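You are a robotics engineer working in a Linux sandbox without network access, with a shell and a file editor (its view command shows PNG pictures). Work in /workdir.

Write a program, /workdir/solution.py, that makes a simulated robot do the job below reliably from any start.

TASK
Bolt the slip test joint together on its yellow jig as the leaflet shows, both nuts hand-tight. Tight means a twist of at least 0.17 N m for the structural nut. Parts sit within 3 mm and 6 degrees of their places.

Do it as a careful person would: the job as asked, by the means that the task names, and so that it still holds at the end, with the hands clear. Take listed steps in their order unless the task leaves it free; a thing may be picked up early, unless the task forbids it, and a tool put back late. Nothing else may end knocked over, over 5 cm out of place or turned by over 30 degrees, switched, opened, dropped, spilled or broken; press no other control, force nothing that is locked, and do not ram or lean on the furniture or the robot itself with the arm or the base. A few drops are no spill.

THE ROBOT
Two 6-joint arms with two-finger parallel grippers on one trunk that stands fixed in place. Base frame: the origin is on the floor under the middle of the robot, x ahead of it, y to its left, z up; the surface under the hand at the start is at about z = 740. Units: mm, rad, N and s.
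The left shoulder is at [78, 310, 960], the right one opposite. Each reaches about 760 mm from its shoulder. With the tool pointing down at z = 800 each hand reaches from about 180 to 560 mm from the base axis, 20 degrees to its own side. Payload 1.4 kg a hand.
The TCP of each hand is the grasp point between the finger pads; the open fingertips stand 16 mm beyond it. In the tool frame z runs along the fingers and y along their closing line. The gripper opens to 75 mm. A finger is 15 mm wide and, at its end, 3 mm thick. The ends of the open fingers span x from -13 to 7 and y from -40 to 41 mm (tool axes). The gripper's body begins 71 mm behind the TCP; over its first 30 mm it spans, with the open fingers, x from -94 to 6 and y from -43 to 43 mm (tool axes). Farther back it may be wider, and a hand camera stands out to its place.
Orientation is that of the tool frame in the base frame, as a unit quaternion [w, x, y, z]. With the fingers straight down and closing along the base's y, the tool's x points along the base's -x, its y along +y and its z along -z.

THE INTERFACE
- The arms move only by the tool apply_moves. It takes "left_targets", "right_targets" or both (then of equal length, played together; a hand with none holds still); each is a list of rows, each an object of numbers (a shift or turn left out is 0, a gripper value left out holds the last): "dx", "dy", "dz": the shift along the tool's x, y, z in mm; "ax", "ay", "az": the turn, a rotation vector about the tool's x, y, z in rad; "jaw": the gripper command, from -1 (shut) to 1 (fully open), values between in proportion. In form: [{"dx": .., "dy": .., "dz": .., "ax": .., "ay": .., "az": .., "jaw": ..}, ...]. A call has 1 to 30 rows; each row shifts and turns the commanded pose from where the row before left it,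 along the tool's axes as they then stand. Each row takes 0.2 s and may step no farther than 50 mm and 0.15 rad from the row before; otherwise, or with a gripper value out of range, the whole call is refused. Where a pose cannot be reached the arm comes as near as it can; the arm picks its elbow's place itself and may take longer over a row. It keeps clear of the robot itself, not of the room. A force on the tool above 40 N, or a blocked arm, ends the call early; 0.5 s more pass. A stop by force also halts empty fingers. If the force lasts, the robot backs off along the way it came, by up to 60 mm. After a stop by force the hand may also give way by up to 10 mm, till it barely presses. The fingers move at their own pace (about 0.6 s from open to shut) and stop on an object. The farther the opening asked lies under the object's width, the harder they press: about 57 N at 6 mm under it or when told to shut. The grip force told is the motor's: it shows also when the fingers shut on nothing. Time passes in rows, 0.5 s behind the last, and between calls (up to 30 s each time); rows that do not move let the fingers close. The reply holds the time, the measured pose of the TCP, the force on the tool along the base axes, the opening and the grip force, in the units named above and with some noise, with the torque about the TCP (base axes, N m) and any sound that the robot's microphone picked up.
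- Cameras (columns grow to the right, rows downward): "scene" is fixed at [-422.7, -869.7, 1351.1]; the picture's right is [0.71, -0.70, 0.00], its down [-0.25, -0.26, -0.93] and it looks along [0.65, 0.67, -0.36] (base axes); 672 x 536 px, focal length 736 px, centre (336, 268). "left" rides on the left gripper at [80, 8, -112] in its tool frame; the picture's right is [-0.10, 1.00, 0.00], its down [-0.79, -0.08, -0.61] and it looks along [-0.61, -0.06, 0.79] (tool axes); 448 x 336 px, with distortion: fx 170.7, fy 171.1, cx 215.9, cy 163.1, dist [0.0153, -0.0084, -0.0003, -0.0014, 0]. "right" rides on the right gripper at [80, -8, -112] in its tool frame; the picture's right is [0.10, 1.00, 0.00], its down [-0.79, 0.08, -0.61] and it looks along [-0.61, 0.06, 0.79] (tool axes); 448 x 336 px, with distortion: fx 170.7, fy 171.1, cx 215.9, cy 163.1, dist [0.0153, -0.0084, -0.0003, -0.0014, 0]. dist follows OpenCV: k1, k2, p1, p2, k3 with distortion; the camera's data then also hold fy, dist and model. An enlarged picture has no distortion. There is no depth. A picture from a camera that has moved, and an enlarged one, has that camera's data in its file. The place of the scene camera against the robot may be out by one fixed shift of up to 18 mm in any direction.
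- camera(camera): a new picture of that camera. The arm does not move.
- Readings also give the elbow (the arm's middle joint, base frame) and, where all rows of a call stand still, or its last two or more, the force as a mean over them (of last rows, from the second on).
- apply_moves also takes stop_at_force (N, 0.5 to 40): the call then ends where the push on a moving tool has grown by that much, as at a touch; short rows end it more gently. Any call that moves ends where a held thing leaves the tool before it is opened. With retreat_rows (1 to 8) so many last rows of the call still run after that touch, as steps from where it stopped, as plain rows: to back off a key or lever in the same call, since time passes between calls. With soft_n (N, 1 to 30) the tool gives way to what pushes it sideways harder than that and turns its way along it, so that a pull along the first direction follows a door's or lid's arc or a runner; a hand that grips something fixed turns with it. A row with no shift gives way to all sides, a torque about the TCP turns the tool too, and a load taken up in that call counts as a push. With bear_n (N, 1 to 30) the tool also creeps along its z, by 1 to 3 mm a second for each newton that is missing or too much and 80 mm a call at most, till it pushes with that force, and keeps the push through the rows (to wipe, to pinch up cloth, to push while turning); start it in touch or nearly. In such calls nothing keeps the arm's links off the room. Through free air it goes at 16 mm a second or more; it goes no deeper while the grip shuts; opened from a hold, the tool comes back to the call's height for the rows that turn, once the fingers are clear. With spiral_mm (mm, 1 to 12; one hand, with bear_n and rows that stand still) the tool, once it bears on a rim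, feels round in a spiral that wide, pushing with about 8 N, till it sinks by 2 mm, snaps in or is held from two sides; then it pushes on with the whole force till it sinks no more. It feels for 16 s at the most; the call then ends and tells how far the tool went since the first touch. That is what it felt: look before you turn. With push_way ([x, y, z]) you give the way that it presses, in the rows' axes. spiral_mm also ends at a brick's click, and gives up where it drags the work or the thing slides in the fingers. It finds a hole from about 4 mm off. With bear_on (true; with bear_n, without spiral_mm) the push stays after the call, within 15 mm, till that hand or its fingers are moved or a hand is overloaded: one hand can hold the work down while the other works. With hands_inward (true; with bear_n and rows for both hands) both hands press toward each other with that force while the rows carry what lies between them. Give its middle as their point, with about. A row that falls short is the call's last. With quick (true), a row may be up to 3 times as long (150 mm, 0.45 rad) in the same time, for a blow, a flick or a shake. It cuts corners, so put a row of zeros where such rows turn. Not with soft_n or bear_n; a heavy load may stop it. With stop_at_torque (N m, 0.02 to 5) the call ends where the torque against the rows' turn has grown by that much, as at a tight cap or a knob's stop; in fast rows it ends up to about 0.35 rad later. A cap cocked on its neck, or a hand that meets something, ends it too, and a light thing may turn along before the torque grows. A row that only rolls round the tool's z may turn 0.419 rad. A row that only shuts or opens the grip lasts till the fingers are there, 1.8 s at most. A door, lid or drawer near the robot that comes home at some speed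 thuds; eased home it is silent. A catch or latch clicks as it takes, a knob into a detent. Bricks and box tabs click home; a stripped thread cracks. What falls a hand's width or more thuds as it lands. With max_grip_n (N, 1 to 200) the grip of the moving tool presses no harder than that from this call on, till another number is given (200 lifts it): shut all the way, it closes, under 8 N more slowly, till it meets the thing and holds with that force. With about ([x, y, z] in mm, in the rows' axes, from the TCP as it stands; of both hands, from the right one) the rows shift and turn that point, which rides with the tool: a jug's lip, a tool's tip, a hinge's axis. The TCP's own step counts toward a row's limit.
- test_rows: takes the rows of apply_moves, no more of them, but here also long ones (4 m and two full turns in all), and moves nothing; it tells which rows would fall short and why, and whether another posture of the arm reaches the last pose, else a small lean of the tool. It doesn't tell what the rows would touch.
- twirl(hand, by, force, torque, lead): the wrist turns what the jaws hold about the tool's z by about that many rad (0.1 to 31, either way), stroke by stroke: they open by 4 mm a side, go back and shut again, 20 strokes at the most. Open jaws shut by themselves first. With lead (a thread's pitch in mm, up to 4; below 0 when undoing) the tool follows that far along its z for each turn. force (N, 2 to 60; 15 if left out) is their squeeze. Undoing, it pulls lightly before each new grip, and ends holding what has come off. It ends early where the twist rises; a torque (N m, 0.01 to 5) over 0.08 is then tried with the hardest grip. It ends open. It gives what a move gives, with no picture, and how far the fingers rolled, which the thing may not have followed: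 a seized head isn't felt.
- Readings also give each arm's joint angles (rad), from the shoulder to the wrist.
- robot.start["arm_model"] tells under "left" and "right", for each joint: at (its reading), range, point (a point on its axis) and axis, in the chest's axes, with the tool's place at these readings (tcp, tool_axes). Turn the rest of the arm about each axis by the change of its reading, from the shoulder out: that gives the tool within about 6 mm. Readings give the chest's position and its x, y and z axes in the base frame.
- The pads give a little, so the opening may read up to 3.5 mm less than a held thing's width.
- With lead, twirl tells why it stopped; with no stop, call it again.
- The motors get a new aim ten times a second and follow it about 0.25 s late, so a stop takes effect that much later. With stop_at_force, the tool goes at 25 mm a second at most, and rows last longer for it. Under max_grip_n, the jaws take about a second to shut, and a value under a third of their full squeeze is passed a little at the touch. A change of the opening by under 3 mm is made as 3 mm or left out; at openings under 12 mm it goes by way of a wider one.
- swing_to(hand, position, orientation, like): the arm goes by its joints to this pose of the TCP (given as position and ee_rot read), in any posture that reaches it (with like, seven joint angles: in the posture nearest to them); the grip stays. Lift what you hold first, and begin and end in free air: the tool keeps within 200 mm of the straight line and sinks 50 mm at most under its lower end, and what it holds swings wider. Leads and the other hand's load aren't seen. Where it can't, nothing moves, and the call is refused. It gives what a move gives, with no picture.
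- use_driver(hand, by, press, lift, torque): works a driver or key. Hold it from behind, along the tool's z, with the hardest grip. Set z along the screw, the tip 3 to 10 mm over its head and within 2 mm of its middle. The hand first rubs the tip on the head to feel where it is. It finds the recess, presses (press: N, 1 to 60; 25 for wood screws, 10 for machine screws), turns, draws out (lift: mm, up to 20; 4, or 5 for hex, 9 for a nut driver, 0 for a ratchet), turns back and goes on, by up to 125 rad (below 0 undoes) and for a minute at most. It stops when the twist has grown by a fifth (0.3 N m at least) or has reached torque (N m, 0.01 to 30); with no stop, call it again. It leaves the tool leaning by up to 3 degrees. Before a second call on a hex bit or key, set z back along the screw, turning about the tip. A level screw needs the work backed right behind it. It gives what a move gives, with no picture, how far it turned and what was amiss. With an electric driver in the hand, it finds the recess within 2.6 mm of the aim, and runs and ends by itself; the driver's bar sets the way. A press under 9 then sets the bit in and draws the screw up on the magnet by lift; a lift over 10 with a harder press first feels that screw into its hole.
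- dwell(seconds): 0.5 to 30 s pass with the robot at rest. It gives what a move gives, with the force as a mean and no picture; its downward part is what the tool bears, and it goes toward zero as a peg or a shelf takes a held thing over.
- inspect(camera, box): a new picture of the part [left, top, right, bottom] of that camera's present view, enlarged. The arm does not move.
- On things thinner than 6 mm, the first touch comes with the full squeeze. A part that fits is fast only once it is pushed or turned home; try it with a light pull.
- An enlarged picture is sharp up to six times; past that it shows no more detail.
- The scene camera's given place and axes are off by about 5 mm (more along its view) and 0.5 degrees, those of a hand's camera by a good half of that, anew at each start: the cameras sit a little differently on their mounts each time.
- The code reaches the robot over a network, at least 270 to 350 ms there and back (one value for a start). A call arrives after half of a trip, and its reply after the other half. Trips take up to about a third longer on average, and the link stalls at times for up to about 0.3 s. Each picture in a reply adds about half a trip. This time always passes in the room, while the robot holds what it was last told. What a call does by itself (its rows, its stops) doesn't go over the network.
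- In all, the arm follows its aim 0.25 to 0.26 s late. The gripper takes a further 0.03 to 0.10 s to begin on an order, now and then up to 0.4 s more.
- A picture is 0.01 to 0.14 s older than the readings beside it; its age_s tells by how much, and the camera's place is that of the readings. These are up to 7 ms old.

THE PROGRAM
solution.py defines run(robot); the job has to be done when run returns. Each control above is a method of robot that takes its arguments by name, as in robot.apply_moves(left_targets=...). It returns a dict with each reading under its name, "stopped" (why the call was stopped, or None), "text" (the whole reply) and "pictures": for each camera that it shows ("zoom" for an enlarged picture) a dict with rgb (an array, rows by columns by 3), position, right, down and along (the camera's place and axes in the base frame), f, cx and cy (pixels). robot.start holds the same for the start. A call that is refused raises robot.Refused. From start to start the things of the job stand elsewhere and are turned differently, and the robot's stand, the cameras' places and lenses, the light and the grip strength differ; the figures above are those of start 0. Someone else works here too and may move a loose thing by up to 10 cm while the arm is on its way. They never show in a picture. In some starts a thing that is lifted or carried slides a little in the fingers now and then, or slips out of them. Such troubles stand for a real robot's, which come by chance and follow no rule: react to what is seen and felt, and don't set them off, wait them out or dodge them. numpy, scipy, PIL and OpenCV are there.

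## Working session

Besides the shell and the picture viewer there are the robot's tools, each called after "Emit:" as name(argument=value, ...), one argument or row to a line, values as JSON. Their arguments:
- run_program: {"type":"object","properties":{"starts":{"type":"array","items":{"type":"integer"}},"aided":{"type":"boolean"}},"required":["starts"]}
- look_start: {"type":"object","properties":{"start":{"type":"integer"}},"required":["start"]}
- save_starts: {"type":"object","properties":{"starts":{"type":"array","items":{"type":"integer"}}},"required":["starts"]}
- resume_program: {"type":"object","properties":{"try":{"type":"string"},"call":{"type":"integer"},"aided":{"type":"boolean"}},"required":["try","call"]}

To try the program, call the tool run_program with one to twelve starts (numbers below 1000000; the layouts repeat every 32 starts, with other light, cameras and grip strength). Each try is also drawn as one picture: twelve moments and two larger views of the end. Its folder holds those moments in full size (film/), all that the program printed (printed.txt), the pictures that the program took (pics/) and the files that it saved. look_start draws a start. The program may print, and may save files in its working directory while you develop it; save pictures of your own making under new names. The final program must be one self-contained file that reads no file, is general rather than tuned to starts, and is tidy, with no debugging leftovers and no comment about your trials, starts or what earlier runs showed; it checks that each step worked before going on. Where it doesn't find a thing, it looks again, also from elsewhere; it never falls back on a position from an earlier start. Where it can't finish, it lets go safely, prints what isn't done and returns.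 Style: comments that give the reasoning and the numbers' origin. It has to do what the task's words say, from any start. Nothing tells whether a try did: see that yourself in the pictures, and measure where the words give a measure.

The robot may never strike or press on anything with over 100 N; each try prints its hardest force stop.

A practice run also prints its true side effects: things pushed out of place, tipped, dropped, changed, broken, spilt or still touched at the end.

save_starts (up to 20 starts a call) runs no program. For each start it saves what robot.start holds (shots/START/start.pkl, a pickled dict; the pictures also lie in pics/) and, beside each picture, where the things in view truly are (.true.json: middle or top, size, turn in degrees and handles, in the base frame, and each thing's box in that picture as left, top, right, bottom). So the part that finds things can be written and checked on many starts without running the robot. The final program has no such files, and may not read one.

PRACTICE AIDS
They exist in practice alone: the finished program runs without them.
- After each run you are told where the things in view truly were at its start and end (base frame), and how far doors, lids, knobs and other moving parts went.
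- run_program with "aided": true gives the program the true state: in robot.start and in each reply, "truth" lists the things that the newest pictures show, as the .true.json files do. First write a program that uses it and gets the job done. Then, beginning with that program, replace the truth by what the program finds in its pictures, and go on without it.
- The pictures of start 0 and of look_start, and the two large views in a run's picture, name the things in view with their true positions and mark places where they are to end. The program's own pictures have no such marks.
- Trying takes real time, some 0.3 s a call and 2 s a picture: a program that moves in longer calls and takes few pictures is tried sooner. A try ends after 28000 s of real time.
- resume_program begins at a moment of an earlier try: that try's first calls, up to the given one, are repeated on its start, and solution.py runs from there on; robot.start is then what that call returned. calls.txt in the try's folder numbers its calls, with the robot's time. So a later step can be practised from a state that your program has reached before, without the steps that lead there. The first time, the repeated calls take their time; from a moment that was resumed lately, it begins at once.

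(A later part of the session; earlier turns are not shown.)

```bash
cd /workdir && cat src/g_scene.py
```

```text
# ---------------------------------------------------------------------------
# What is on the table: finding it, and keeping track of it.
# ---------------------------------------------------------------------------

TABLE = 740.0
PICTURE_NOISE = spread(0.3, 0.3, 0.3, 0.15, 0.15, 0.15)
SQUARE = np.arange(-25, 26, 5) * DEG  # the fixtures stand roughly square to the table


def painted(rgb, paint):
    """Which pixels may show that paint. The bounds are wide, since light and glare vary."""
    red, green, blue = np.moveaxis(rgb.astype(np.float32), -1, 0)
    total, light = red + green + blue + 60, rgb.max(-1)
    warm, yellow = (red - green) / total, (green - blue) / total
    if paint == "brass":
        return (yellow > 0.07) & (warm > 0)
    if paint == "wood":
        return (warm + yellow > 0.04) | (light > 225)
    if paint == "red":
        return ((warm > 0.035) | (light > 225)) & (yellow < 0.055)
    grey = (np.abs(warm) < 0.06) & (np.abs(yellow) < 0.05)
    return grey & (light < 105 if paint == "black" else light > 70)


class Kind:
    """What all things of one sort share. Only the parts to be fitted have a mass.

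    Things look the same after a turn by 2 pi / alike. Each stance is a way in which they
    can rest, given as their pose over a point of the surface that bears them. The falls
    are further stances, which they take only by mishap.
    """

    def __init__(self, name, shape, alike=1, paint=None, mass=0.0, stances=(np.eye(4),), falls=(), spots=None):
        self.name, self.shape, self.alike = name, shape, alike
        self.paint, self.mass, self.stances, self.falls = paint, mass, stances, falls
        self.corners = np.vstack([corners for corners, _, _ in shape.solids])
        self.middle = (self.corners.min(0) + self.corners.max(0)) / 2
        self.radius = np.linalg.norm(self.corners - self.middle, axis=1).max()
        inside = np.random.default_rng(0).uniform(self.corners.min(0), self.corners.max(0), (600, 3))
        self.spots = inside[shape.contains(inside, 1.2)][:24] if spots is None else spots  # where its paint shows
        # A part that has fallen may lean on something, with one end up by a centimetre or two.
        self.tumble = spread(3, 3, 5, 330 / self.radius, 330 / self.radius, 4)

    def range_doubt(self, view, T):
        """Blur makes a thing look half a millimetre wider or narrower, and so nearer or farther."""
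        sight = apply(T, self.middle) - view.camera[:3, 3]
        error = np.r_[sight * 0.5 / np.ptp(self.corners[:, :2], axis=0).min(), 0, 0, 0]
        return np.outer(error, error) if self.mass else 0


# A lying bolt rests on its head and its tip, 12 and 8 mm from its axis and 43 mm apart.
LYING = pose((-23, 0, 12.9), about(1, np.pi / 2 + np.arctan(4 / 43)) @ about(2, np.pi / 2))
ON_FLAT = pose((-6.5, 0, 12), about(1, np.pi / 2) @ about(2, np.pi / 2))  # of a nut
ON_EDGE = pose((-2, 0, 15), about(1, np.pi / 2))  # of a washer that has rolled
# A plate with one side, or one end, up on the jig.
LEANING = tuple(T for sign in (1, -1) for T in (pose((0, 0, 12.5), about(1, sign * 30 * DEG)),
                                                pose(turn=about(0, sign * 16 * DEG))))

JIG = Kind("jig", jig_shape())
TRAY = Kind("tray", tray_shape())
RACK = Kind("rack", rack_shape(), paint="wood", spots=np.array([(x, y, 7) for x in (-135, 0, 135) for y in (75, -75)]))
TUB = Kind("tub", tub_shape())
LEAFLET = Kind("leaflet", leaflet_shape())
# The masses (kg) are those of steel.
BOLT = Kind("bolt", bolt_shape(), 6, "black", 0.11, (np.eye(4), LYING))
WASHER = Kind("washer", washer_shape(), 36, "steel", 0.015, falls=(ON_EDGE,))
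NUT = Kind("nut", nut_shape(), 6, "brass", 0.03, (np.eye(4), ON_FLAT))
COVER = Kind("cover plate", plate_shape(116, 6, (30, -30)), 2, "steel", 0.25, falls=LEANING)
PULL = Kind("pull plate", plate_shape(120, 10, (32,)), 1, "red", 0.45, falls=LEANING)


class Ground:
    """The height of whatever stands on the table, on a grid of 1 mm."""

    CORNER, SIZE = np.array([0.0, -900.0]), np.array([1100, 1800])

    def __init__(self, things):
        heights = np.full(self.SIZE, TABLE, np.float32)
        solids = [apply(thing.pose, corners) for thing in things for corners, _, _ in thing.kind.shape.solids]
        for corners in sorted(solids, key=lambda corners: corners[:, 2].max()):
            hull = cv2.convexHull(np.int32(16 * (corners[:, :2] - self.CORNER)[:, ::-1]).copy())
            cv2.fillConvexPoly(heights, hull, float(corners[:, 2].max()), shift=4)
        self.swollen = {0: heights}

    def fence(self, outline, height):
        """Raises the ground within a convex outline."""
        raised = np.zeros(self.SIZE, np.float32)
        cv2.fillConvexPoly(raised, np.int32(outline[:, :2] - self.CORNER)[:, ::-1].copy(), float(height))
        self.swollen = {0: np.maximum(self.swollen[0], raised)}

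    def under(self, points, reach=0):
        """The greatest height within reach (mm) of some points."""
        if reach not in self.swollen:
            disc = cv2.getStructuringElement(cv2.MORPH_ELLIPSE, (2 * reach + 1,) * 2)
            self.swollen[reach] = cv2.dilate(self.swollen[0], disc)
        row, column = (np.clip(points[..., k] - self.CORNER[k] + 0.5, 0, self.SIZE[k] - 1).astype(int) for k in (0, 1))
        return self.swollen[reach][row, column]


def silhouette(view, bodies):
    mask = np.zeros(view.valid.shape, np.uint8)
    for shape, T in bodies:
        for corners, _, _ in shape.solids:
            pixels, depth = view.pixels(apply(T, corners))
            if depth.min() > 5:
                cv2.fillConvexPoly(mask, cv2.convexHull(np.int32(pixels)), 1)
    return mask > 0


def round_about(place, reach):
    return place[0] - reach, place[0] + reach, place[1] - reach, place[1] + reach


def sweep(view, allowed, ground, kind, stance, yaws, area):
    """The likeliest poses of a thing in an area (x from, x to, y from, y to), on allowed pixels."""
    stride = float(np.clip(kind.radius / 14, 2.5, 7))
    if yaws is None:
        period = 2 * np.pi / (kind.alike if stance[2, 2] > 0.5 else 1)
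        yaws = np.arange(0, period - 0.01, 2.2 * stride / kind.radius)
    # A plate bridges what is under it, a small part rests on what is under its middle.
    feet = np.outer(np.linspace(-55, 55, 15) if kind.radius > 40 else 0, stance[:3, 1])
    ticks = np.arange(-45, 45, stride) + stride / 2
    patch = np.array([(x, y, TABLE + 8) for x in ticks for y in ticks])
    found = []
    for corner in np.mgrid[area[0]:area[1]:90, area[2]:area[3]:90, :1].reshape(3, -1).T:
        points = corner + patch + [45, 45, 0]
        pixels, depth = view.pixels(points)
        in_sight = points[view.cells(pixels)[2] & (depth > 50) & (points[:, 0] < area[1]) & (points[:, 1] < area[3])]
        for yaw in yaws if len(in_sight) else ():
            T = pose(turn=yaw) @ stance
            heights = ground.under(in_sight[:, None] + feet @ about(2, yaw).T) - feet[:, 2]
            places = np.c_[in_sight[:, :2], heights.max(1)]
            if kind.paint:
                shown = view.share(allowed, places[:, None] + apply(T, kind.spots[:6]))
                places = places[(shown > (0.3 if kind.mass else 0.7)) & (places[:, 2] < TABLE + 75)]
            if not len(places):
                continue
            # The edges that face the camera hardly change within one patch, so they are worked out once.
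            anchor = places[len(places) // 2]
            contour = Contour(view, [(kind.shape, shifted(T, anchor))], limit=70 + kind.radius)
            if len(contour) < 15:
                continue
            blur = max(1.4, 0.55 * stride * view.focal[0] / np.linalg.norm(anchor - view.camera[:3, 3]))
            scores = contour.shift_scores(places - anchor, blur)
            for _ in range(3):
                best = scores.argmax()
                found.append((scores[best], shifted(T, places[best])))
                scores[np.linalg.norm(places - places[best], axis=1) < 15] = 0
    kept = []
    for score, T in sorted(found, key=lambda item: -item[0]):
        # The same place is tried again only at another height, or with the thing turned end for end.
        rivals = [other for other in kept if np.linalg.norm(apply(T - other, kind.middle) * [1, 1, 4]) < 15]
        if score > 0.16 and len(kept) < 7 and all(np.trace(T[:3, :3] @ other[:3, :3].T) < 0 for other in rivals):
            kept.append(T)
    return kept, spread(2 * stride, 2 * stride, 0.7, 0.2, 0.2, 2 * stride / kind.radius / DEG)


def rested(view, ground, kind, T):
    """Moves a fallen part along the line of sight, which a picture tells least, till it rests on something."""
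    steps = np.arange(-15, 16)
    shifts = np.outer(steps, unit(apply(T, kind.middle) - view.camera[:3, 3]))
    points = apply(T, kind.shape.edges[:, :3]) + shifts[:, None]
    gaps = np.abs((points[..., 2] - ground.under(points)).min(1))
    return shifted(T, shifts[(np.minimum(gaps, 6) + 0.2 * np.abs(steps)).argmin()])


class Scene:
    def __init__(self, belief):
        self.belief = belief
        self.things, self.spares = [], []
        self.doubted = []  # kinds and places of parts that weren't borne out

    def add(self, kind, T, doubt, base=None):
        thing = self.spares.pop() if self.spares else Thing(self.belief)
        thing.kind, thing.failed = kind, []
        thing.put(T, doubt, base)
        self.things.append(thing)
        return thing

    def remove(self, thing):
        self.things.remove(thing)
        self.spares.append(thing)

    def forget(self, part):
        """Drops a part that a closer look or a grasp didn't bear out."""
        self.doubted.append((part.kind, part.middle))
        self.remove(part)

    def mistrust(self, kind, T):
        """What it takes from a find's merit that the like was wrongly seen there before."""
        return 0.04 * sum(other is kind and np.linalg.norm(place - apply(T, kind.middle)) < 15
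                          for other, place in self.doubted)

    def loose(self, kind):
        return [thing for thing in self.things if thing.kind is kind and not thing.base]

    def count(self, kind):
        return sum(thing.kind is kind for thing in self.things)

    def fixtures(self):
        return [thing for thing in self.things if not thing.kind.mass]

    def cover(self, arm, view, but=None):
        """All that might hide something in a view."""
        return [thing.body for thing in self.things if thing is not but] + arm.bodies(view.tool)

    def compare(self, arm, view, thing, noise=0):
        """Fits a thing near where it is believed to be."""
        pivot = thing.pose[:3, 3]
        H = thing.sensitivity() - lever(pivot - arm.place(view).tool[:3, 3]) @ arm.sensitivity(view.read)
        prior = H @ self.belief.covariance @ H.T + PICTURE_NOISE + noise
        result = fit([view], [thing.body], self.cover(arm, view, thing), pivot, prior)
        result.lesson = (H, prior, untwist(result.motion, pivot), result.covariance)
        return result

    def identify(self, arm, view, plate):
        """Plates look alike in glare or half hidden, so a loose one is tried as either kind and either way round."""
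        def trial(kind, origin, bonus=0.0):
            plate.kind, plate.origin = kind, origin
            paint = view.share(painted(view.rgb, kind.paint), apply(plate.pose, kind.spots))
            noise = kind.range_doubt(view, plate.pose) + (0 if kind is known else spread(3, 3, 3, 0, 0, 0))
            result = self.compare(arm, view, plate, noise)
            return result.quality + 0.15 * paint + bonus, kind, origin, result

        known, origin = plate.kind, plate.origin
        trials = [trial(known, origin, 0.03), trial(PULL, origin @ pose(turn=np.pi))]
        trials.append(trial(COVER if known is PULL else PULL, origin))
        dbg("   identify", known.name, [round(float(t[0]), 2) for t in trials])  #dbg
        rivals = [item for item in trials[1:] if item[3].quality > SURE_FIT and item[3].count > 100]
        _, plate.kind, plate.origin, result = max(trials[:1] + rivals, key=lambda item: item[0])
        return result

    def measure(self, arm, view, thing, least=25):
        """Learns from a view where a thing is. Tells whether it is there, or None if too little of it shows."""
        loose, noise = thing.kind.mass and not thing.base, thing.kind.range_doubt(view, thing.pose)
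        if loose and thing.kind in (COVER, PULL):
            result = self.identify(arm, view, thing)
        else:
            result = self.compare(arm, view, thing, noise)
        if loose and result.quality < 0.7 and result.count > 100:
            if self.compare(arm, view, thing, noise + thing.kind.tumble).merit > max(result.quality + 0.1, SURE_FIT):
                thing.loosen(thing.kind.tumble)
                result = self.compare(arm, view, thing, noise)
                dbg("   tumbled")  #dbg
        dbg("   measure", thing.kind.name, "q", result.quality, "n", result.count, deg6(result.lesson[2]), "chi", chi(result))  #dbg
        if result.count < least:
            return None
        if result.quality > GOOD_FIT:
            self.belief.learn(*result.lesson)
            arm.place(view)
        return bool(result.quality > GOOD_FIT)

    def find_again(self, arm, view, fixture):
        """Looks round a fixture's place in case it has been moved, by 10 cm at the most."""
        free = ~silhouette(view, arm.bodies(arm.place(view).tool))
        old, needed = fixture.pose, SURE_FIT
        places, doubt = sweep(view, painted(view.rgb, fixture.kind.paint) | ~free, Ground([]), fixture.kind, np.eye(4),
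                              yaw_of(old) + SQUARE, round_about(old[:2, 3], 135))
        others = [thing for thing in self.things if thing is not fixture and thing.base is not fixture]
        for T in places:
            cover = [thing.body for thing in others if not thing.kind.mass] + arm.bodies(view.tool)
            result = fit([view], [(fixture.kind.shape, T)], cover, T[:3, 3], doubt + spread(2, 2, 3, 1, 1, 1))
            dbg("  again?", fixture.kind.name, result.quality, result.count, (result.motion @ T - old)[:3, 3])  #dbg
            if result.count > 120 and result.merit > needed:
                needed, T = result.merit, result.motion @ T
                fixture.put(pose([*T[:2, 3], old[2, 3]], yaw_of(T)), spread(5, 5, 0.7, 0.2, 0.2, 2))
        if needed > SURE_FIT:
            self.measure(arm, view, fixture)

    def bed(self, things):
        """What a part may lie on. The leaflet is barred, since it shows pictures of the parts."""
        ground = Ground(things)
        for leaflet in self.loose(LEAFLET):
            ground.fence(apply(leaflet.pose, upright(rectangle(300, 416, 138), 0, 0)[:4]), TABLE + 300)
        return ground

    def plausible(self, arm, view, paint, kind, T, bare):
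        """Whether a part at this pose would show its paint, be partly clear of known parts, and be in nothing."""
        spots = apply(T, kind.spots)
        taken = silhouette(view, [thing.body for thing in self.things if thing.kind.mass] + arm.bodies(view.tool))
        inside = max(thing.kind.shape.contains(apply(inverse(thing.pose), spots), 1.5).mean() for thing in self.things)
        sunk = (spots[:, 2] < self.bed(self.fixtures()).under(spots) - 5).mean()
        return view.share(~taken, spots) > bare and view.share(paint, spots) > 0.4 and inside < 0.15 and sunk < 0.3

    def shows_bores(self, arm, view, kind, T, merit):
        """Rails and rims can pass for a part's outline, but not for its holes. A clear fit may do without them."""
        if kind.shape.bores is None or merit > 0.8:
            return True
        cover = self.cover(arm, view) + [(kind.shape, T)]
        result = settle([view], [(kind.shape.bores, T)], cover, T[:3, 3], PICTURE_NOISE, np.eye(4), [(1.0,)])
        return result.quality > 0.4

    def discover(self, arm, view, kinds, area, yaws=None, fallen=False, needed=SURE_FIT):
        """Adds the things of some kinds that show in a view and are not yet known. A fallen part may lie on others.

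        Returns the likenesses that were too faint for that: their merit, kind and place.
        """
        free = ~silhouette(view, arm.bodies(arm.place(view).tool))
        found, faint, bare = [], [], 0.3 if fallen else 0.7
        for kind in kinds:
            if kind.mass:
                paint = painted(view.rgb, kind.paint) & free
                ground = self.bed([thing for thing in self.things if fallen or thing.base or not thing.kind.mass])
            else:
                paint, ground = painted(view.rgb, kind.paint) | ~free, Ground([])
            for stance in kind.stances + fallen * kind.falls:
                places, doubt = sweep(view, paint, ground, kind, stance, yaws, area)
                doubt = doubt + fallen * kind.tumble
                for T in places:
                    if not kind.mass or self.plausible(arm, view, paint, kind, T, bare):
                        trial = self.add(kind, T, doubt)
                        result = self.compare(arm, view, trial)
                        self.remove(trial)
                        fitted = result.motion @ T
                        dbg("   cand", kind.name, result.merit, result.count, apply(fitted, kind.middle), lean_of(fitted) / DEG, "fallen" * fallen)  #dbg
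                        if result.count > 40 and self.shows_bores(arm, view, kind, fitted, result.merit):
                            guess = T, doubt
                            if fallen:
                                guess = rested(view, ground, kind, fitted), spread(3, 3, 1, 3, 3, 4)
                            found.append((result.merit - self.mistrust(kind, fitted), kind, paint, fitted, guess))
        for merit, kind, paint, fitted, guess in sorted(found, key=lambda item: -item[0]):
            if merit < FAINT_FIT or (not self.plausible(arm, view, paint, kind, fitted, bare) if kind.mass
                                     else self.loose(kind)):
                continue
            if merit > needed + 0.05 * fallen:
                self.measure(arm, view, self.add(kind, *guess))
                needed = SURE_FIT  # one doubtful find is enough for a view
                dbg("  new", self.things[-1].kind.name, "q", merit, self.things[-1].middle, yaw_of(guess[0]) / DEG, lean_of(self.things[-1].pose) / DEG, "fallen" * fallen)  #dbg
            else:
                faint.append((merit, kind, apply(fitted, kind.middle)))
        return faint
```

```bash
cd /workdir && cat src/h_plan.py
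```

```text
# ---------------------------------------------------------------------------
# Choosing grasps. Most places are too far for a hand that points straight down,
# so every heading and tilt is weighed by its reach and by the room round it.
# ---------------------------------------------------------------------------

LEAST_MARGIN = 0.01  # rad
TILTS = np.r_[-30:30:10, 30:45:5, 45:67:3] * DEG
ROUND = np.arange(0, 360, 10) * DEG
ENDWISE = (np.pi / 2, -np.pi / 2)
CAMERA = np.array([80.0, 0.0, -112.0])
PAD = np.array([(x, 0, z) for x in np.linspace(-7.5, 6.5, 15) for z in np.linspace(-10, 16, 27)])


def hand_points(opening):
    """Points on the fingertips, on the rest of the fingers, and on the hand with its camera and wrist."""
    def fingers(levels, count):
        rings = [[np.interp(-z, -FINGER[:, 0], finger_rings(opening, side)[:, k, axis]) for axis in range(3)]
                 for side in (1, -1) for z in levels for k in range(4)]
        rings = np.reshape(rings, (-1, 4, 3))
        return np.linspace(rings[:, :2], rings[:, [3, 2]], count).reshape(-1, 3)

    def grid(xs, ys, zs):
        return np.array([(x, y, z) for x in xs for y in ys for z in zs], float)

    camera = grid((-13, 13), (-21, 0, 21), (-13, 0, 13)) @ about(1, -38 * DEG).T + [86, 0, -120]
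    return (fingers((16, 12, 8, 3, -3), 3), fingers((-11, -20, -30, -42, -56, -71), 5),
            np.vstack([grid(range(-94, 7, 20), (-43, -21, 0, 21, 43), (-71, -101)), camera,
                       grid((10, 30, 50), (-10, 10), (-120, -135)),
                       grid((-84, -44, -4), (-40, 0, 40), (-165, -205))]))


class Grip:
    """Ways to hold a part across one of its widths: tool poses in the part's frame, each with a cost.

    The hand may come askew by some pairs of a turn and a lean (degrees): the fingers
    then line the part up as they close.
    """

    def __init__(self, kind, width, opening, ways, turns=(), leans=()):
        self.width, self.opening = width, opening
        self.skews = np.array([(a, b) for a in (0, *turns, *np.negative(turns))
                               for b in (0, *leans, *np.negative(leans))]) * DEG
        # Only the pads may touch the part.
        shut, fingers, edges = np.vstack(hand_points(width)), fingers_shape(width), kind.shape.edges[::3, :3]
        ways = [(T, cost) for T, cost in ways if not kind.shape.contains(apply(T, shut), 0.5).any()
                and not (kind is BOLT and fingers.contains(apply(inverse(T), edges)).any())]
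        self.tools = np.array([T for T, _ in ways])
        self.costs = np.array([cost for _, cost in ways])


def rim_way(heading, tilt, thickness, corner, cost=0.0, along=0.0):
    """The pads' middle on the sides of a flat part, with their lowest corner at a height over its underside.

    It costs more as the camera nears the plane of the part's top, since it then can't tell how the part leans.
    """
    R = hand_turn(heading, tilt)
    pad = PAD @ R.T
    height = corner - pad[:, 2].min()
    touch = pad[np.abs(pad[:, 2] + height - thickness / 2) <= thickness / 2].mean(0)
    T = pose([-touch[0], along - touch[1], height], R)
    return T, cost + (14 / max(apply(T, CAMERA)[2] - thickness, 4)) ** 3


def axis_grasp(heading, tilt, height, depth):
    """A point of the pads, so deep beyond the TCP, on a bolt's axis."""
    return pose([0, 0, height], hand_turn(heading, tilt)) @ pose([0, 0, -depth])


def plate_grips(kind, thickness, corners):
    """With the fingers wide, so that they may come askew, or else narrow for a plate that lies close to another."""
    def ways(extra):
        return [rim_way(heading, tilt, thickness, corner, extra + cost + (along / 22) ** 2, along)
                for heading in ENDWISE for tilt in TILTS for along in (0, 15, -15, 30, -30) for corner, cost in corners]

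    return [Grip(kind, 50, 74, ways(0), (7, 14, 21)), Grip(kind, 50, 59, ways(2), (6,))]


def lying_ways(heights, depth=11.5):
    return [(axis_grasp(heading, tilt * DEG, height, depth), 0) for heading in ENDWISE
            for tilt in range(-180, 180, 4) for height in heights]


# The hand's height is good to about 2 mm, so thin parts are taken with the pads' corner below them
# where there is room. The shallower grasps serve on a flat surface, or at the end of the arm's reach.
NUT_GRIP = Grip(NUT, 24, 44, [rim_way(heading, tilt, 13, 3) for heading in ROUND[::6] for tilt in TILTS[:-2]],
                (8, 16, 24))
GRIPS = {
    WASHER: [Grip(WASHER, 30, 50, [rim_way(heading, tilt, 4, corner, cost) for heading in ROUND
                                   for tilt in TILTS[:-4] for corner, cost in ((-3.5, 0), (0, 3))])],
    NUT: [NUT_GRIP],
    COVER: plate_grips(COVER, 6, ((-3, 0), (0.5, 2))),
    PULL: plate_grips(PULL, 10, ((-1, 0), (1.5, 0.5))),
    BOLT: [Grip(BOLT, 16, 32, [(axis_grasp(heading, tilt, height, depth), cost) for heading in ROUND for tilt in TILTS
                               for height, depth, cost in ((32, 4, 0), (43, 6, 0.4), (50, 10, 2), (52, 13, 5))], (4,))],
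}
LYING_GRIPS = {
    BOLT: [Grip(BOLT, 16, 32, lying_ways((24, 34, 44)), (10, 20), (10,)),
           Grip(BOLT, 27.7, 42, lying_ways((5,)), (10, 20), (10, 20))],
    NUT: [Grip(NUT, 27.7, 44, lying_ways((6.5,), 9), (10, 20), (10,))],
}
# From how high over its seat a part may be let go, where the fingers have no room lower down.
DROPS = {WASHER: 6, NUT: 0, COVER: 5, PULL: 3, BOLT: 3}


def grips_at(kind, T):
    return LYING_GRIPS.get(kind, []) if T[2, 2] < 0.5 else GRIPS[kind]


def hover(tools):
    """Where the hand takes its first look at a grasp: above it and, if tilted, a little short of it."""
    return poses(tools[..., :3, 3] + 60 * UP - tools[..., :3, 2] * [35, 35, 0], tools[..., :3, :3])


def room(ground, tools, opening, spare=0):
    """How far (mm) the hand could sink from each of some poses, with so much to spare at its sides."""
    least = np.full(len(tools), np.inf)
    for points, reach, gap in zip(hand_points(opening), (2, 4, 6), (0, 3, 4)):
        world = np.float32(points) @ np.float32(tools[:, :3, :3]).transpose(0, 2, 1) + np.float32(tools[:, None, :3, 3])
        least = np.minimum(least, (world[..., 2] - ground.under(world, reach + spare)).min(1) - gap)
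    return least


def strain(arm, ground, tools, opening, rise=0.0):
    """The cost of some tool poses that may be raised by so much; endless where they can't be had."""
    cost = np.full(len(tools), np.inf)
    index = np.flatnonzero((np.abs(tools[:, 2, 1]) < 0.4) & (tools[:, 2, 2] < -0.35))
    margin = np.minimum(arm.margin(tools[index]), arm.margin(hover(tools[index])))
    index, margin = index[margin > LEAST_MARGIN], margin[margin > LEAST_MARGIN]
    # The surfaces' heights are known to a millimetre, and a fingertip may brush them.
    lack = -room(ground, tools[index], opening) - 1
    index, margin, lack = index[lack <= rise], margin[lack <= rise], lack[lack <= rise]
    cramped = room(ground, tools[index], opening, 4) < -np.maximum(lack, 0) - 2
    # Beyond 40 degrees or so the camera sees flat parts too nearly edge on.
    cost[index] = (0.3 / margin) ** 2 + cramped + ((tilt_of(tools[index]) - 20 * DEG) / (35 * DEG)) ** 2
    return cost


def skewed(tools, skew):
    """Tool poses turned about the upright, and leant sideways, at the fingertips."""
    tips = tools[..., :3, 3] + 11 * tools[..., :3, 2]
    R = about(2, skew[0]) @ rotation(skew[1] * unit(np.cross(tools[..., :3, 1], UP) + 1e-9)) @ tools[..., :3, :3]
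    return poses(tips - 11 * R[..., 2], R)


def taking(arm, ground, grip, part):
    """For each way to hold a part, the cost of taking it where it is, and the skew that this needs."""
    tools = part.pose @ grip.tools
    costs = np.array([strain(arm, ground, skewed(tools, skew), grip.opening) + skew @ skew / (15 * DEG) ** 2
                      for skew in grip.skews])
    for failed in part.failed:
        # What has failed once is likely to fail again, and so is all that is much like it.
        apart = np.linalg.norm((tools - failed) * [3, 3, 3, 1 / 12], axis=(1, 2))
        costs += 3 * np.exp(-apart ** 2)
    return costs.min(0) + grip.costs, grip.skews[costs.argmin(0)]


def stroking(arm, ground, tools, axis):
    """The cost and the angle of the best clockwise stroke, of up to half a turn, from each of some tool poses."""
    angles = np.arange(0, 181, 15) * DEG
    costs = [strain(arm, ground, turned(tools, -angle, axis), NUT_GRIP.opening) for angle in angles]
    # A stroke is as hard as its hardest pose, and a short one needs more fresh grips.
    costs, angles = np.maximum.accumulate(costs)[2:] + 8 / angles[2:, None], angles[2:]
    return costs.min(0), angles[costs.argmin(0)]


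def leaving(arm, ground, kind, T, grasps, width):
    """For some ways to hold a part, the cost of leaving it at a pose, and the turn about its axis for that."""
    turns = poses(np.zeros(3), about(2, ROUND if kind is NUT else ROUND[::36 // kind.alike]))
    opening = NUT_GRIP.opening if kind is NUT else width + 10
    costs = np.array([strain(arm, ground, T @ turn @ grasps, opening, DROPS[kind]) for turn in turns])
    if kind is NUT:
        # It has to be turned by a flat before it is let go.
        costs = np.max([np.roll(costs, step, 0) for step in range(7)], 0)
    return costs.min(0), turns[costs.argmin(0)]


class Move:
    """One arm takes a part in one way, for its seat or else for a stop on the mat."""

    def __init__(self, cost, part, arm, grip, way, skew, stop=None):
        self.cost, self.part, self.arm, self.grip, self.skew, self.stop = cost, part, arm, grip, skew, stop
        self.grasp = grip.tools[way]

    @property
    def tool(self):
        return skewed(self.part.pose @ self.grasp, self.skew)


class Planner:
    """Ways to get a part of some kind to a seat, at once or by way of a stop on the mat."""

    def __init__(self, arms, ground, kind, seat, jig):
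        self.arms, self.ground, self.kind, self.seat, self.jig = arms, ground, kind, seat, jig
        self.fittings = {}

    def fitting(self, arm, grip):
        """For each way to hold the part, the cost of fitting it. That takes a steadier hand than picking it up."""
        if (arm, grip) not in self.fittings:
            cost = 1.5 * leaving(arm, self.ground, self.kind, self.seat, grip.tools, grip.width)[0]
            # A bolt that is held far from the side swings in the fingers as its head meets the pocket's rim.
            swing = (self.kind is BOLT) * np.interp(tilt_of(grip.tools), (48 * DEG, 58 * DEG), (0, 6))
            self.fittings[arm, grip] = cost + swing
        return self.fittings[arm, grip]

    def stops(self):
        """Poses on the mat in front of the jig at which the part would lie free, each with the cost from there on."""
        kind, ground = self.kind, self.ground
        patch = np.mgrid[-70:71:10, -70:71:10, :1].reshape(3, -1).T
        places = [place for place in apply(self.jig.pose, [(x, y, 2) for x in (-210, -150) for y in (-80, 0, 80)])
                  if ground.under(place + patch, 6).max() < TABLE + 4]
        for place, stance in ((place, stance) for place in places for stance in kind.stances):
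            stops, rests = [pose(place, yaw) @ stance for yaw in ROUND[::6]], []
            for stop in stops[:max(6 // kind.alike, 1) if stance[2, 2] > 0.5 else 6]:
                costs = [strain(arm, ground, stop @ grip.tools, grip.opening) + grip.costs + self.fitting(arm, grip)
                         for arm in self.arms for grip in grips_at(kind, stop)]
                # A stop from which the seat can't be reached still beats leaving the part where it is.
                rests.append(min(200, *map(np.min, costs)))
            yield from zip(stops, cycle(rests))

    def first_move(self, parts):
        """The first move of the easiest way for any of some parts, or None."""
        first = {(part, arm, grip): taking(arm, self.ground, grip, part)
                 for part in parts for arm in self.arms for grip in grips_at(self.kind, part.pose)}
        first = {key: value for key, value in first.items() if np.isfinite(value[0]).any()}

        def moves(stop=None, rest=0.0):
            for (part, arm, grip), (cost, skews) in first.items():
                if stop is None:
                    total = cost + self.fitting(arm, grip)
                else:
                    # Each new grasp is one more chance to go wrong.
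                    total = cost + strain(arm, self.ground, stop @ grip.tools, grip.width + 10) + 2.6 + rest
                way = total.argmin()
                yield Move(total[way], part, arm, grip, way, skews[way], stop)

        options = list(moves())
        if options and min(move.cost for move in options) > 6:
            for stop, rest in self.stops():
                options += moves(stop, rest)
        return min((move for move in options if np.isfinite(move.cost)), key=lambda move: move.cost, default=None)


def fingertips(heading, tilt, place):
    """The tool pose that has the lowest edge of the fingertips at a place."""
    R = hand_turn(heading, tilt)
    return pose(place - R @ [6.5, 0, 16], R)


HOOK_OPENING = 40.0  # both fingers then fit between the rack's rails
# Shut fingers are a wedge that fits 5 mm deep into a plate's hole, with its edge 3 mm short of the middle.
WEDGES = np.array([fingertips(heading, tilt * DEG, about(2, heading) @ [-3, 0, -5])
                   for heading in ROUND[::2] for tilt in (20, 28, 36, 44)])


def hook(arms, ground, part):
    """For a plate out of easy reach: a cost, an arm, and a tool pose (in the plate's frame) behind its far side."""
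    away = pose(turn=0.0 if part.pose[0, 0] > 0 else np.pi)
    top = part.kind.corners[:, 2].max()
    # The finger's sloping front edge passes the plate's upper edge by 5 mm.
    tools = np.array([away @ fingertips(0, tilt, np.array([30 + (top - corner) * np.tan(tilt), 0, corner]))
                      for tilt in TILTS[TILTS > 0] for corner in (-2, 1)])
    costs = np.array([strain(arm, ground, part.pose @ tools, HOOK_OPENING) for arm in arms])
    which, way = np.unravel_index(costs.argmin(), costs.shape)
    return costs.min(), arms[which], tools[way]


def shoves(ground, part):
    """Ways to move a fallen part with shut fingers: where their wedge starts, its shift, and a cost.

    A washer on its edge is pushed over, and a plate is drawn by a hole.
    """
    def cost(place):
        """The part should end in the open, and not far out."""
        around = apply(pose(place), polygon(12, 2 * part.kind.radius + 30) @ np.eye(2, 3))
        return 10 * (ground.under(around, 10) > place[2] + 3).mean() + max(place[0] - 480, 0) / 40

    T = part.pose
    if part.kind is WASHER and T[2, 2] < 0.5:
        for way in np.outer((1, -1), unit(T[:3, 2] * [1, 1, 0])):
            yield pose(part.middle - 24 * way + 8 * UP), 55 * way, cost(part.middle + 25 * way - 15 * UP)
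    if part.kind not in (COVER, PULL):
        return
    underside = apply(T, np.mgrid[-24:25:8, -56:57:8, :1].reshape(3, -1).T)
    for heading in ROUND[::2]:
        levels, ends = np.maximum(underside[:, 2], ground.under(underside)), []
        for length in range(10, 160, 10):
            shift = about(2, heading) @ [length, 0, 0]
            heights = ground.under(underside + shift)
            if (heights > levels + 3).any():
                break
            levels = np.minimum(levels, heights.max())
            shift[2] = min(heights.max() - T[2, 3], 0)
            # Drawn by one hole the plate swings round, and its other end follows only after half its length or so.
            if length > 20:
                ends.append((cost(T[:3, 3] + shift) + abs(length - 100) / 30, shift))
        for mouth in part.kind.shape.mouths if ends else ():
            price, shift = min(ends, key=lambda end: end[0])
            start = T @ pose(mouth)
            yield start, shift + (T[2, 3] + mouth[2] - start[2, 3]) * UP, price


def best_shove(arms, ground, part):
    """The cost, the arm, the first tool pose and the shift of the easiest shove."""
    options = [(np.inf, None, None, None)]
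    for (start, shift, price), arm in product(shoves(ground, part), arms):
        costs = strain(arm, ground, start @ WEDGES, 0) + strain(arm, ground, pose(shift) @ start @ WEDGES, 0, 2)
        options.append((costs.min() + price, arm, start @ WEDGES[costs.argmin()], shift))
    return min(options, key=lambda option: option[0])
```

```bash
cd /workdir && cat src/i_work.py
```

```text
# ---------------------------------------------------------------------------
# Moving about, looking for things, and carrying them.
# ---------------------------------------------------------------------------

NEEDED = {BOLT: 2, WASHER: 4, COVER: 2, PULL: 2, NUT: 2}
# The upper half of a hand camera's picture, which the fingers leave free, in three enlargements.
TILES = ((116, 1, 316, 151), (18, 1, 218, 151), (214, 1, 414, 151))


class Setback(Exception):
    """A step didn't work out, and the job goes on from a new look at things."""


class Blocked(Setback):
    """The hand, its fingers or what they hold didn't get to their aim."""


class Impasse(Exception):
    """Trying again would be of no use."""


class Worker:
    def __init__(self, robot):
        belief = Belief()
        self.scene = Scene(belief)
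        self.arms = self.right, self.left = [Arm(robot, side, belief) for side in ("right", "left")]
        self.out = None  # the arm that is over the table; the other one waits aside
        self.checked = []
        self.jig = self.last_seen = None

    def ground(self, but=None):
        ground = Ground([thing for thing in self.scene.things if thing is not but])
        if self.jig:
            # Beyond the plates' rack, other people's things may lie about.
            ground.fence(rectangle(1100, 500, 550, self.jig.pose[1, 3] + 465 + 250), TABLE + 70)
        return ground

    # -- moving about ---------------------------------------------------------------------------

    def travel(self, arm, goal, opening=None):
        """Goes by the joints, on the lowest arch that clears everything."""
        if self.out not in (None, arm):
            self.park()
        self.out = arm
        ground = self.ground()
        share = np.linspace(0, 1, 40)[:, None]
        start, end = (arm.chain.joints(T)[0] for T in (arm.pose, goal))
        direct = arm.chain.forward(start + share * (end - start))[0]
        inward = unit((arm.chain.base - direct[:, :3, 3]) * [1, 1, 0])
        ends = [np.linalg.norm(direct[:, :3, 3] - direct[k, :3, 3], axis=1) for k in (0, -1)]
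        options = []
        for up, back in ((0, 0), (20, 10), (45, 25), (40, 70), (80, 50), (120, 90)):
            path = poses(direct[:, :3, 3] + np.sin(np.pi * share) ** 0.6 * (up * UP + back * inward), direct[:, :3, :3])
            free = room(ground, path, max(arm.opening, opening or 0), 6)
            if arm.held:
                load = apply(arm.in_hand, arm.held.corners) @ path[:, :3, :3].transpose(0, 2, 1) + path[:, None, :3, 3]
                free = np.minimum(free, (load[..., 2] - ground.under(load, 14)).min(1))
            # Near its ends the way can't be roomier than they are.
            wanted = np.minimum(22, np.minimum(free[0] + 0.2 * ends[0], free[-1] + 0.2 * ends[1]) - 4)
            margin = arm.margin(path)
            strained = margin.min() < min(0.1, *margin[[0, -1]]) - 0.02
            options.append((max((wanted - free).max(), 0) + 100 * strained, path))
        dbg(" travel", arm.side, goal[:3, 3], [round(float(o[0])) for o in options])  #dbg
        arm.follow(min(options, key=lambda option: option[0])[1], opening=opening)
        arm.trim()

    def rise(self, arm):
        """Straight up till what is held is off any bolt, and then back a little."""
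        start, ground = arm.pose, self.ground()
        free, height = room(ground, start[None], arm.opening, 6)[0], 18
        if arm.held:
            load = apply(start @ arm.in_hand, np.r_[arm.held.corners, arm.held.spots])
            free = min(free, load[:, 2].min() - ground.under(load, 10).max())
            height = max(height, 6 - free)
        if free > 45:
            return
        with suppress(OutOfReach):
            arm.glide(shifted(start, height * UP), shifted(hover(start), max(height - 50, 0) * UP), pace=0.45)
            arm.trim()

    def steer(self, arm, goal, heights, look, tolerance):
        """Comes down to goal(height) for one height after another, with a look at each.

        Joints that turn back stick and slip. So a miss is made up for on the next step down,
        and at the last height by a small hop.
        """
        for height in heights:
            arm.glide(goal(height), pace=0.6 if height > 12 else 0.35)
            look()
            dbg("  at", float(height), "miss", deg6(arm.miss(goal(height))), "lead", deg6(arm.lead), "F", arm.force)  #dbg
            # On the first step the arm's sag is not yet made up for.
            if arm.miss(goal(height))[2] < (-12 if height == heights[0] else -7):
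                raise Blocked("the hand came down on something")
            arm.trim()
        for _ in range(2):
            if size_of(arm.miss(goal(height))) > tolerance:
                arm.glide(goal(height + 7), goal(height), pace=0.25)
                look()
                dbg("  hop", float(height), "miss", deg6(arm.miss(goal(height))), "lead", deg6(arm.lead), "F", arm.force)  #dbg
                arm.trim(0.5)

    def park(self):
        arm = self.out
        if arm:
            self.travel(arm, pose([270, np.sign(arm.chain.base[1]) * 450, 1000], DOWN), FULLY_OPEN)
            self.out = None

    # -- looking --------------------------------------------------------------------------------

    def take_bearings(self, arm):
        """A whole picture of the fixtures tells how the hand truly stands in this posture."""
        view = arm.photo()
        for fixture in self.scene.fixtures():
            if fixture.kind not in (TUB, LEAFLET) and self.scene.measure(arm, view, fixture, 120) is False:
                self.scene.find_again(arm, view, fixture)
        return view

    def overlook(self, x, y, arm=None):
        """Takes a hand to where its camera has a place on the table in the upper half of its picture."""
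        out, tilt = (np.interp(x, (300, 490, 700), values) for values in ((290, 400, 470), (-8, 13, 35)))
        arm = arm or (self.right if y < 0 else self.left)
        # An arm that would be stretched stays up to 150 mm more to its own side.
        places = np.array([out, y, 950]) + np.outer(np.arange(0, 151, 15), [0, np.sign(arm.chain.base[1]), 0])
        goals = poses(places, hand_turn(0, tilt * DEG))
        self.travel(arm, goals[np.minimum(arm.margin(goals), 0.15).argmax()], FULLY_OPEN)
        if arm not in self.checked and arm.find_fingers():
            self.checked.append(arm)
            dbg("fingers", (arm.mount - arm.stated_mount)[:3, 3])  #dbg
        return arm, self.take_bearings(arm)

    def missing(self):
        return [kind for kind, count in NEEDED.items() if self.scene.count(kind) < count]

    def scan(self, arm, kinds, thorough=False):
        """Looks for missing parts that lie flat. A thorough look goes on to such as lean on something,
        and to faint likenesses."""
        def look_in(view, fallen):
            wanted = [kind for kind in kinds if kind in self.missing()]
            return [(*find, fallen) for find in self.scene.discover(arm, view, wanted, area, None, fallen)]

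        area = (240, 825, self.jig.pose[1, 3] - 520, self.jig.pose[1, 3] + 480)  # as far as the hands can take things
        views, faint = [], []
        for box in TILES:
            if set(kinds) & set(self.missing()):
                views.append(arm.photo(box))
                for fixture in self.scene.fixtures():
                    if fixture.kind in (JIG, TRAY):
                        self.scene.measure(arm, views[-1], fixture, 150)
                faint += look_in(views[-1], False)
        if not thorough:
            return
        for view in views:
            faint += look_in(view, True)
        # A blurred camera loses the faint edges of a far, dark part. More enlarged, it stands out from the clutter.
        tried = []
        for _, kind, place, fallen in sorted(faint, key=lambda find: -find[0]):
            if kind in self.missing() and len(tried) < 3 and all(np.linalg.norm(place - other) > 20 for other in tried):
                tried.append(place)
                view = arm.close_up(place + kind.radius * np.r_[np.eye(3), -np.eye(3)], 10)
                dbg("  closer", kind.name, float(_), place, "fallen" * fallen)  #dbg
                self.scene.discover(arm, view, [kind], round_about(place, 20), None, fallen, SURE_FIT - 0.1)

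    def find_fixtures(self, kinds, areas, places, arm=None):
        """Looks for some fixtures from the first place, and from the others till the first of them is found."""
        for x, y in places:
            looking, view = self.overlook(x, y, arm)
            for kind in kinds:
                if not self.scene.loose(kind):
                    self.scene.discover(looking, view, [kind], areas[kind], SQUARE, needed=GOOD_FIT)
            if self.scene.loose(kinds[0]):
                break

    def survey(self):
        """The jig is in the middle, bolts, washers and nuts are to its right, and the plates to its left."""
        self.find_fixtures([JIG], {JIG: (370, 730, -270, 270)}, ((490, -100), (490, 100), (650, -100), (650, 100)))
        if not self.scene.loose(JIG):
            raise Impasse("the jig is not to be seen")
        self.jig = self.scene.loose(JIG)[0]
        place = self.jig.pose[:2, 3]
        areas = {kind: round_about(place + offset, 135)
                 for kind, offset in ((TRAY, (0, -260)), (TUB, (50, -490)), (RACK, (0, 270)), (LEAFLET, (180, 0)))}
        for x, y, arm, fixtures, kinds in (
                (490, -260, self.right, (TRAY, TUB), (BOLT, WASHER, NUT)),
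                (700, -260, self.right, (TRAY, TUB), (BOLT, WASHER, NUT)),
                (700, -30, self.right, (LEAFLET,), (BOLT, WASHER, NUT)),
                (490, 260, self.left, (RACK,), (COVER, PULL, BOLT)),
                (700, 260, self.left, (RACK, LEAFLET), (COVER, PULL, BOLT))):
            places = [(x + dx, place[1] + y + dy) for dx, dy in ((0, 0), (-90, 70), (90, -70))]
            self.find_fixtures(fixtures, areas, places, arm)
            self.scan(arm, kinds)
        for kind in self.missing():
            self.search(kind)

    def search(self, kind, near=None):
        """Looks for missing parts of a kind from one place after another, beginning near a given one."""
        for other, count in NEEDED.items():
            # Where there are too many of a sort, one of them was mistaken.
            for part in self.scene.loose(other) if self.scene.count(other) > count else ():
                self.scene.remove(part)
        middle = self.jig.pose[1, 3]
        if near is None:
            near = self.jig.pose[:3, 3] + [0, 260 if kind in (COVER, PULL) else -260, 0]
        places = [(x, middle + y) for y in (-330, -170, 0, 170, 330) for x in (330, 560, 720)]
        places = [near[:2]] + sorted(places, key=lambda place: np.linalg.norm(place - near[:2]))
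        # Glare and shadows change with the place, so the second round is made from a little aside.
        for aside, (x, y) in product((0, 60), places):
            if kind in self.missing():
                self.scan(self.overlook(x + aside, float(np.clip(y + aside, -480, 480)))[0], NEEDED, True)

    def sight(self, arm, part):
        """A close look at one loose part, and if need be a wider one."""
        if self.scene.measure(arm, arm.close_up(part.corners, 9), part):
            return
        part.loosen(spread(6, 6, 2, 1, 1, 8))
        if not self.scene.measure(arm, arm.close_up(part.corners, 22), part):
            self.last_seen = part.middle
            self.scene.forget(part)
            raise Setback(f"a {part.kind.name} isn't where it was")

    # -- carrying -------------------------------------------------------------------------------

    def close_in(self, arm, part, tool, opening):
        """Brings the open hand to a pose at a part, which is given as a function of where that is seen."""
        def marks():
            return np.vstack([part.corners, apply(tool(), [0, 0, -100])])

        def look():
            self.sight(arm, part)
            if part.kind is not kind or np.abs(marks() - planned).max() > 10:
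                raise Setback(f"the {part.kind.name} lies otherwise than thought")

        kind, planned = part.kind, marks()
        self.travel(arm, hover(tool()), opening)
        self.take_bearings(arm)
        look()
        self.steer(arm, lambda height: shifted(tool(), height * UP), (16, 0), look, 1.7)

    def take(self, move):
        arm, part, grip = move.arm, move.part, move.grip
        dbg("take", part.kind.name, part.middle, arm.side, "cost", float(move.cost), "ht", ht(move.tool), "skew", move.skew / DEG, "stop" if move.stop is not None else "")  #dbg
        try:
            self.close_in(arm, part, lambda: move.tool, grip.opening)
            arm.set_opening(0)
            dbg("  shut", arm.opening, deg6(arm.miss(move.tool)))  #dbg
            # The pads give, so that a width reads up to 3.5 mm short.
            if not grip.width - 5 < arm.opening < grip.width + 1.5:
                raise Blocked(f"the fingers didn't close on the {part.kind.name}")
        except Blocked:
            part.loosen(spread(4, 4, 0.5, 0.5, 0.5, 8))
            part.failed.append(part.pose @ move.grasp)
            raise
        # The fingers centre the part along their closing line only.
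        in_hand = shifted(inverse(move.grasp), arm.miss(move.tool)[:3] @ arm.pose[:3, :3] * [1, 0, 1])
        arm.held, arm.in_hand, arm.width = part.kind, in_hand, grip.width
        self.scene.remove(part)
        self.rise(arm)
        self.watch(arm)

    def watch(self, arm, things=()):
        """A close look at the held part, and at the things that it is to go on. Tells which of these showed."""
        points = [apply(arm.pose @ arm.in_hand, arm.held.corners)] + [t.corners for t in things if t.kind.mass]
        if things and len(points) == 1:
            points.append(apply(self.jig.pose, upright(rectangle(50, 110), 15, 25)))
        for border in (8, 35):
            if arm.has_slipped():
                raise Setback("the part has slipped out of the fingers")
            view = arm.close_up(np.vstack(points), border)
            if arm.find_held(view, [thing.body for thing in self.scene.things]):
                break
            dbg("  HELD NOT SEEN")  #dbg
        return [self.scene.measure(arm, view, thing, 40) for thing in things]

    def let_go(self, arm):
        arm.set_opening(min(arm.opening + 14, FULLY_OPEN))
        arm.held = None
        self.rise(arm)

    def set_down(self, arm, stop):
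        """Puts the held part on the mat, to be taken anew."""
        kind = arm.held

        def goal(height):
            return shifted(stop @ inverse(arm.in_hand), height * UP)

        self.travel(arm, hover(goal(0)))
        self.take_bearings(arm)
        self.steer(arm, goal, (10,), lambda: self.watch(arm), 4)
        arm.glide(goal(max(-2, -room(self.ground(), goal(0)[None], arm.width + 10)[0])), pace=0.2)
        self.let_go(arm)
        self.sight(arm, self.scene.add(kind, stop, spread(3, 3, 0.7, 0.3, 0.3, 5)))

    def put_aside(self, arm, planner):
        """Sets the held part down where it is easily taken anew, or else right under the hand."""
        ground, T = planner.ground, arm.pose @ arm.in_hand
        load = apply(T, arm.held.corners)
        options = [(1e6, shifted(T, (ground.under(load).max() - load[:, 2].min()) * UP))]
        for stop, rest in planner.stops():
            # Where the fingers have no room lower down, it may fall the last 8 mm onto the mat.
            cost = strain(arm, ground, (stop @ inverse(arm.in_hand))[None], arm.width + 10, 8)[0]
            options.append((cost + rest, stop))
        dbg("put aside", float(min(o[0] for o in options)))  #dbg
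        self.set_down(arm, min(options, key=lambda option: option[0])[1])

    def slide_nearer(self, part):
        """Hooks the fingers behind a plate, and draws it toward the robot as far as the way is free."""
        cost, arm, tool = hook(self.arms, self.ground(), part)
        toward = -part.pose[:3, 0] * np.sign(part.pose[0, 0])
        others = self.ground(part)
        near_side = apply(part.pose, np.mgrid[:1, -60:61:5, :1].reshape(3, -1).T) + 25 * toward
        ways = np.arange(0, 151, 5)
        blocked = others.under(near_side + ways[:, None, None] * toward, 2).max(1) > part.pose[2, 3] + 2
        way = min(ways[blocked], default=150) - 25  # a finger has to fit in front of it
        dbg("slide", part.middle, "cost", float(cost), ht(part.pose @ tool), way)  #dbg
        if not np.isfinite(cost) or way < 30:
            return False
        self.close_in(arm, part, lambda: part.pose @ tool, HOOK_OPENING)
        end = shifted(part.pose @ tool, (way + 5) * toward)
        part.put(shifted(part.pose, way * toward), spread(7, 4, 0.5, 0.3, 0.3, 4))
        arm.glide(end, pace=0.25)
        dbg("  slid miss", deg6(arm.miss(end)), "F", arm.force)  #dbg
        arm.glide(shifted(end, 18 * UP - 6 * toward), hover(end), pace=0.45)
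        self.sight(arm, part)
        return True

    def shove(self, part):
        """Moves a fallen part that can't be grasped as it lies. Tells whether there was a way to."""
        cost, arm, tool, shift = best_shove(self.arms, self.ground(part), part)
        dbg("shove", part.kind.name, part.middle, "lean", lean_of(part.pose) / DEG, "cost", float(cost), arm and arm.side, arm and ht(tool), shift)  #dbg
        if not np.isfinite(cost):
            return False
        tool = inverse(part.pose) @ tool
        try:
            self.close_in(arm, part, lambda: part.pose @ tool, 0)
            start, self.last_seen = part.pose @ tool, part.middle + shift
            self.scene.remove(part)
            # The fingers aim low early on, so that they follow a plate down when it comes off what it leans on.
            arm.glide(shifted(start, shift * [0.15, 0.15, 1] - UP), shifted(start, shift - UP), pace=0.25)
            dbg("  shoved miss", deg6(arm.miss(shifted(start, shift))), "F", arm.force)  #dbg
        finally:
            self.rise(arm)
        return True
```

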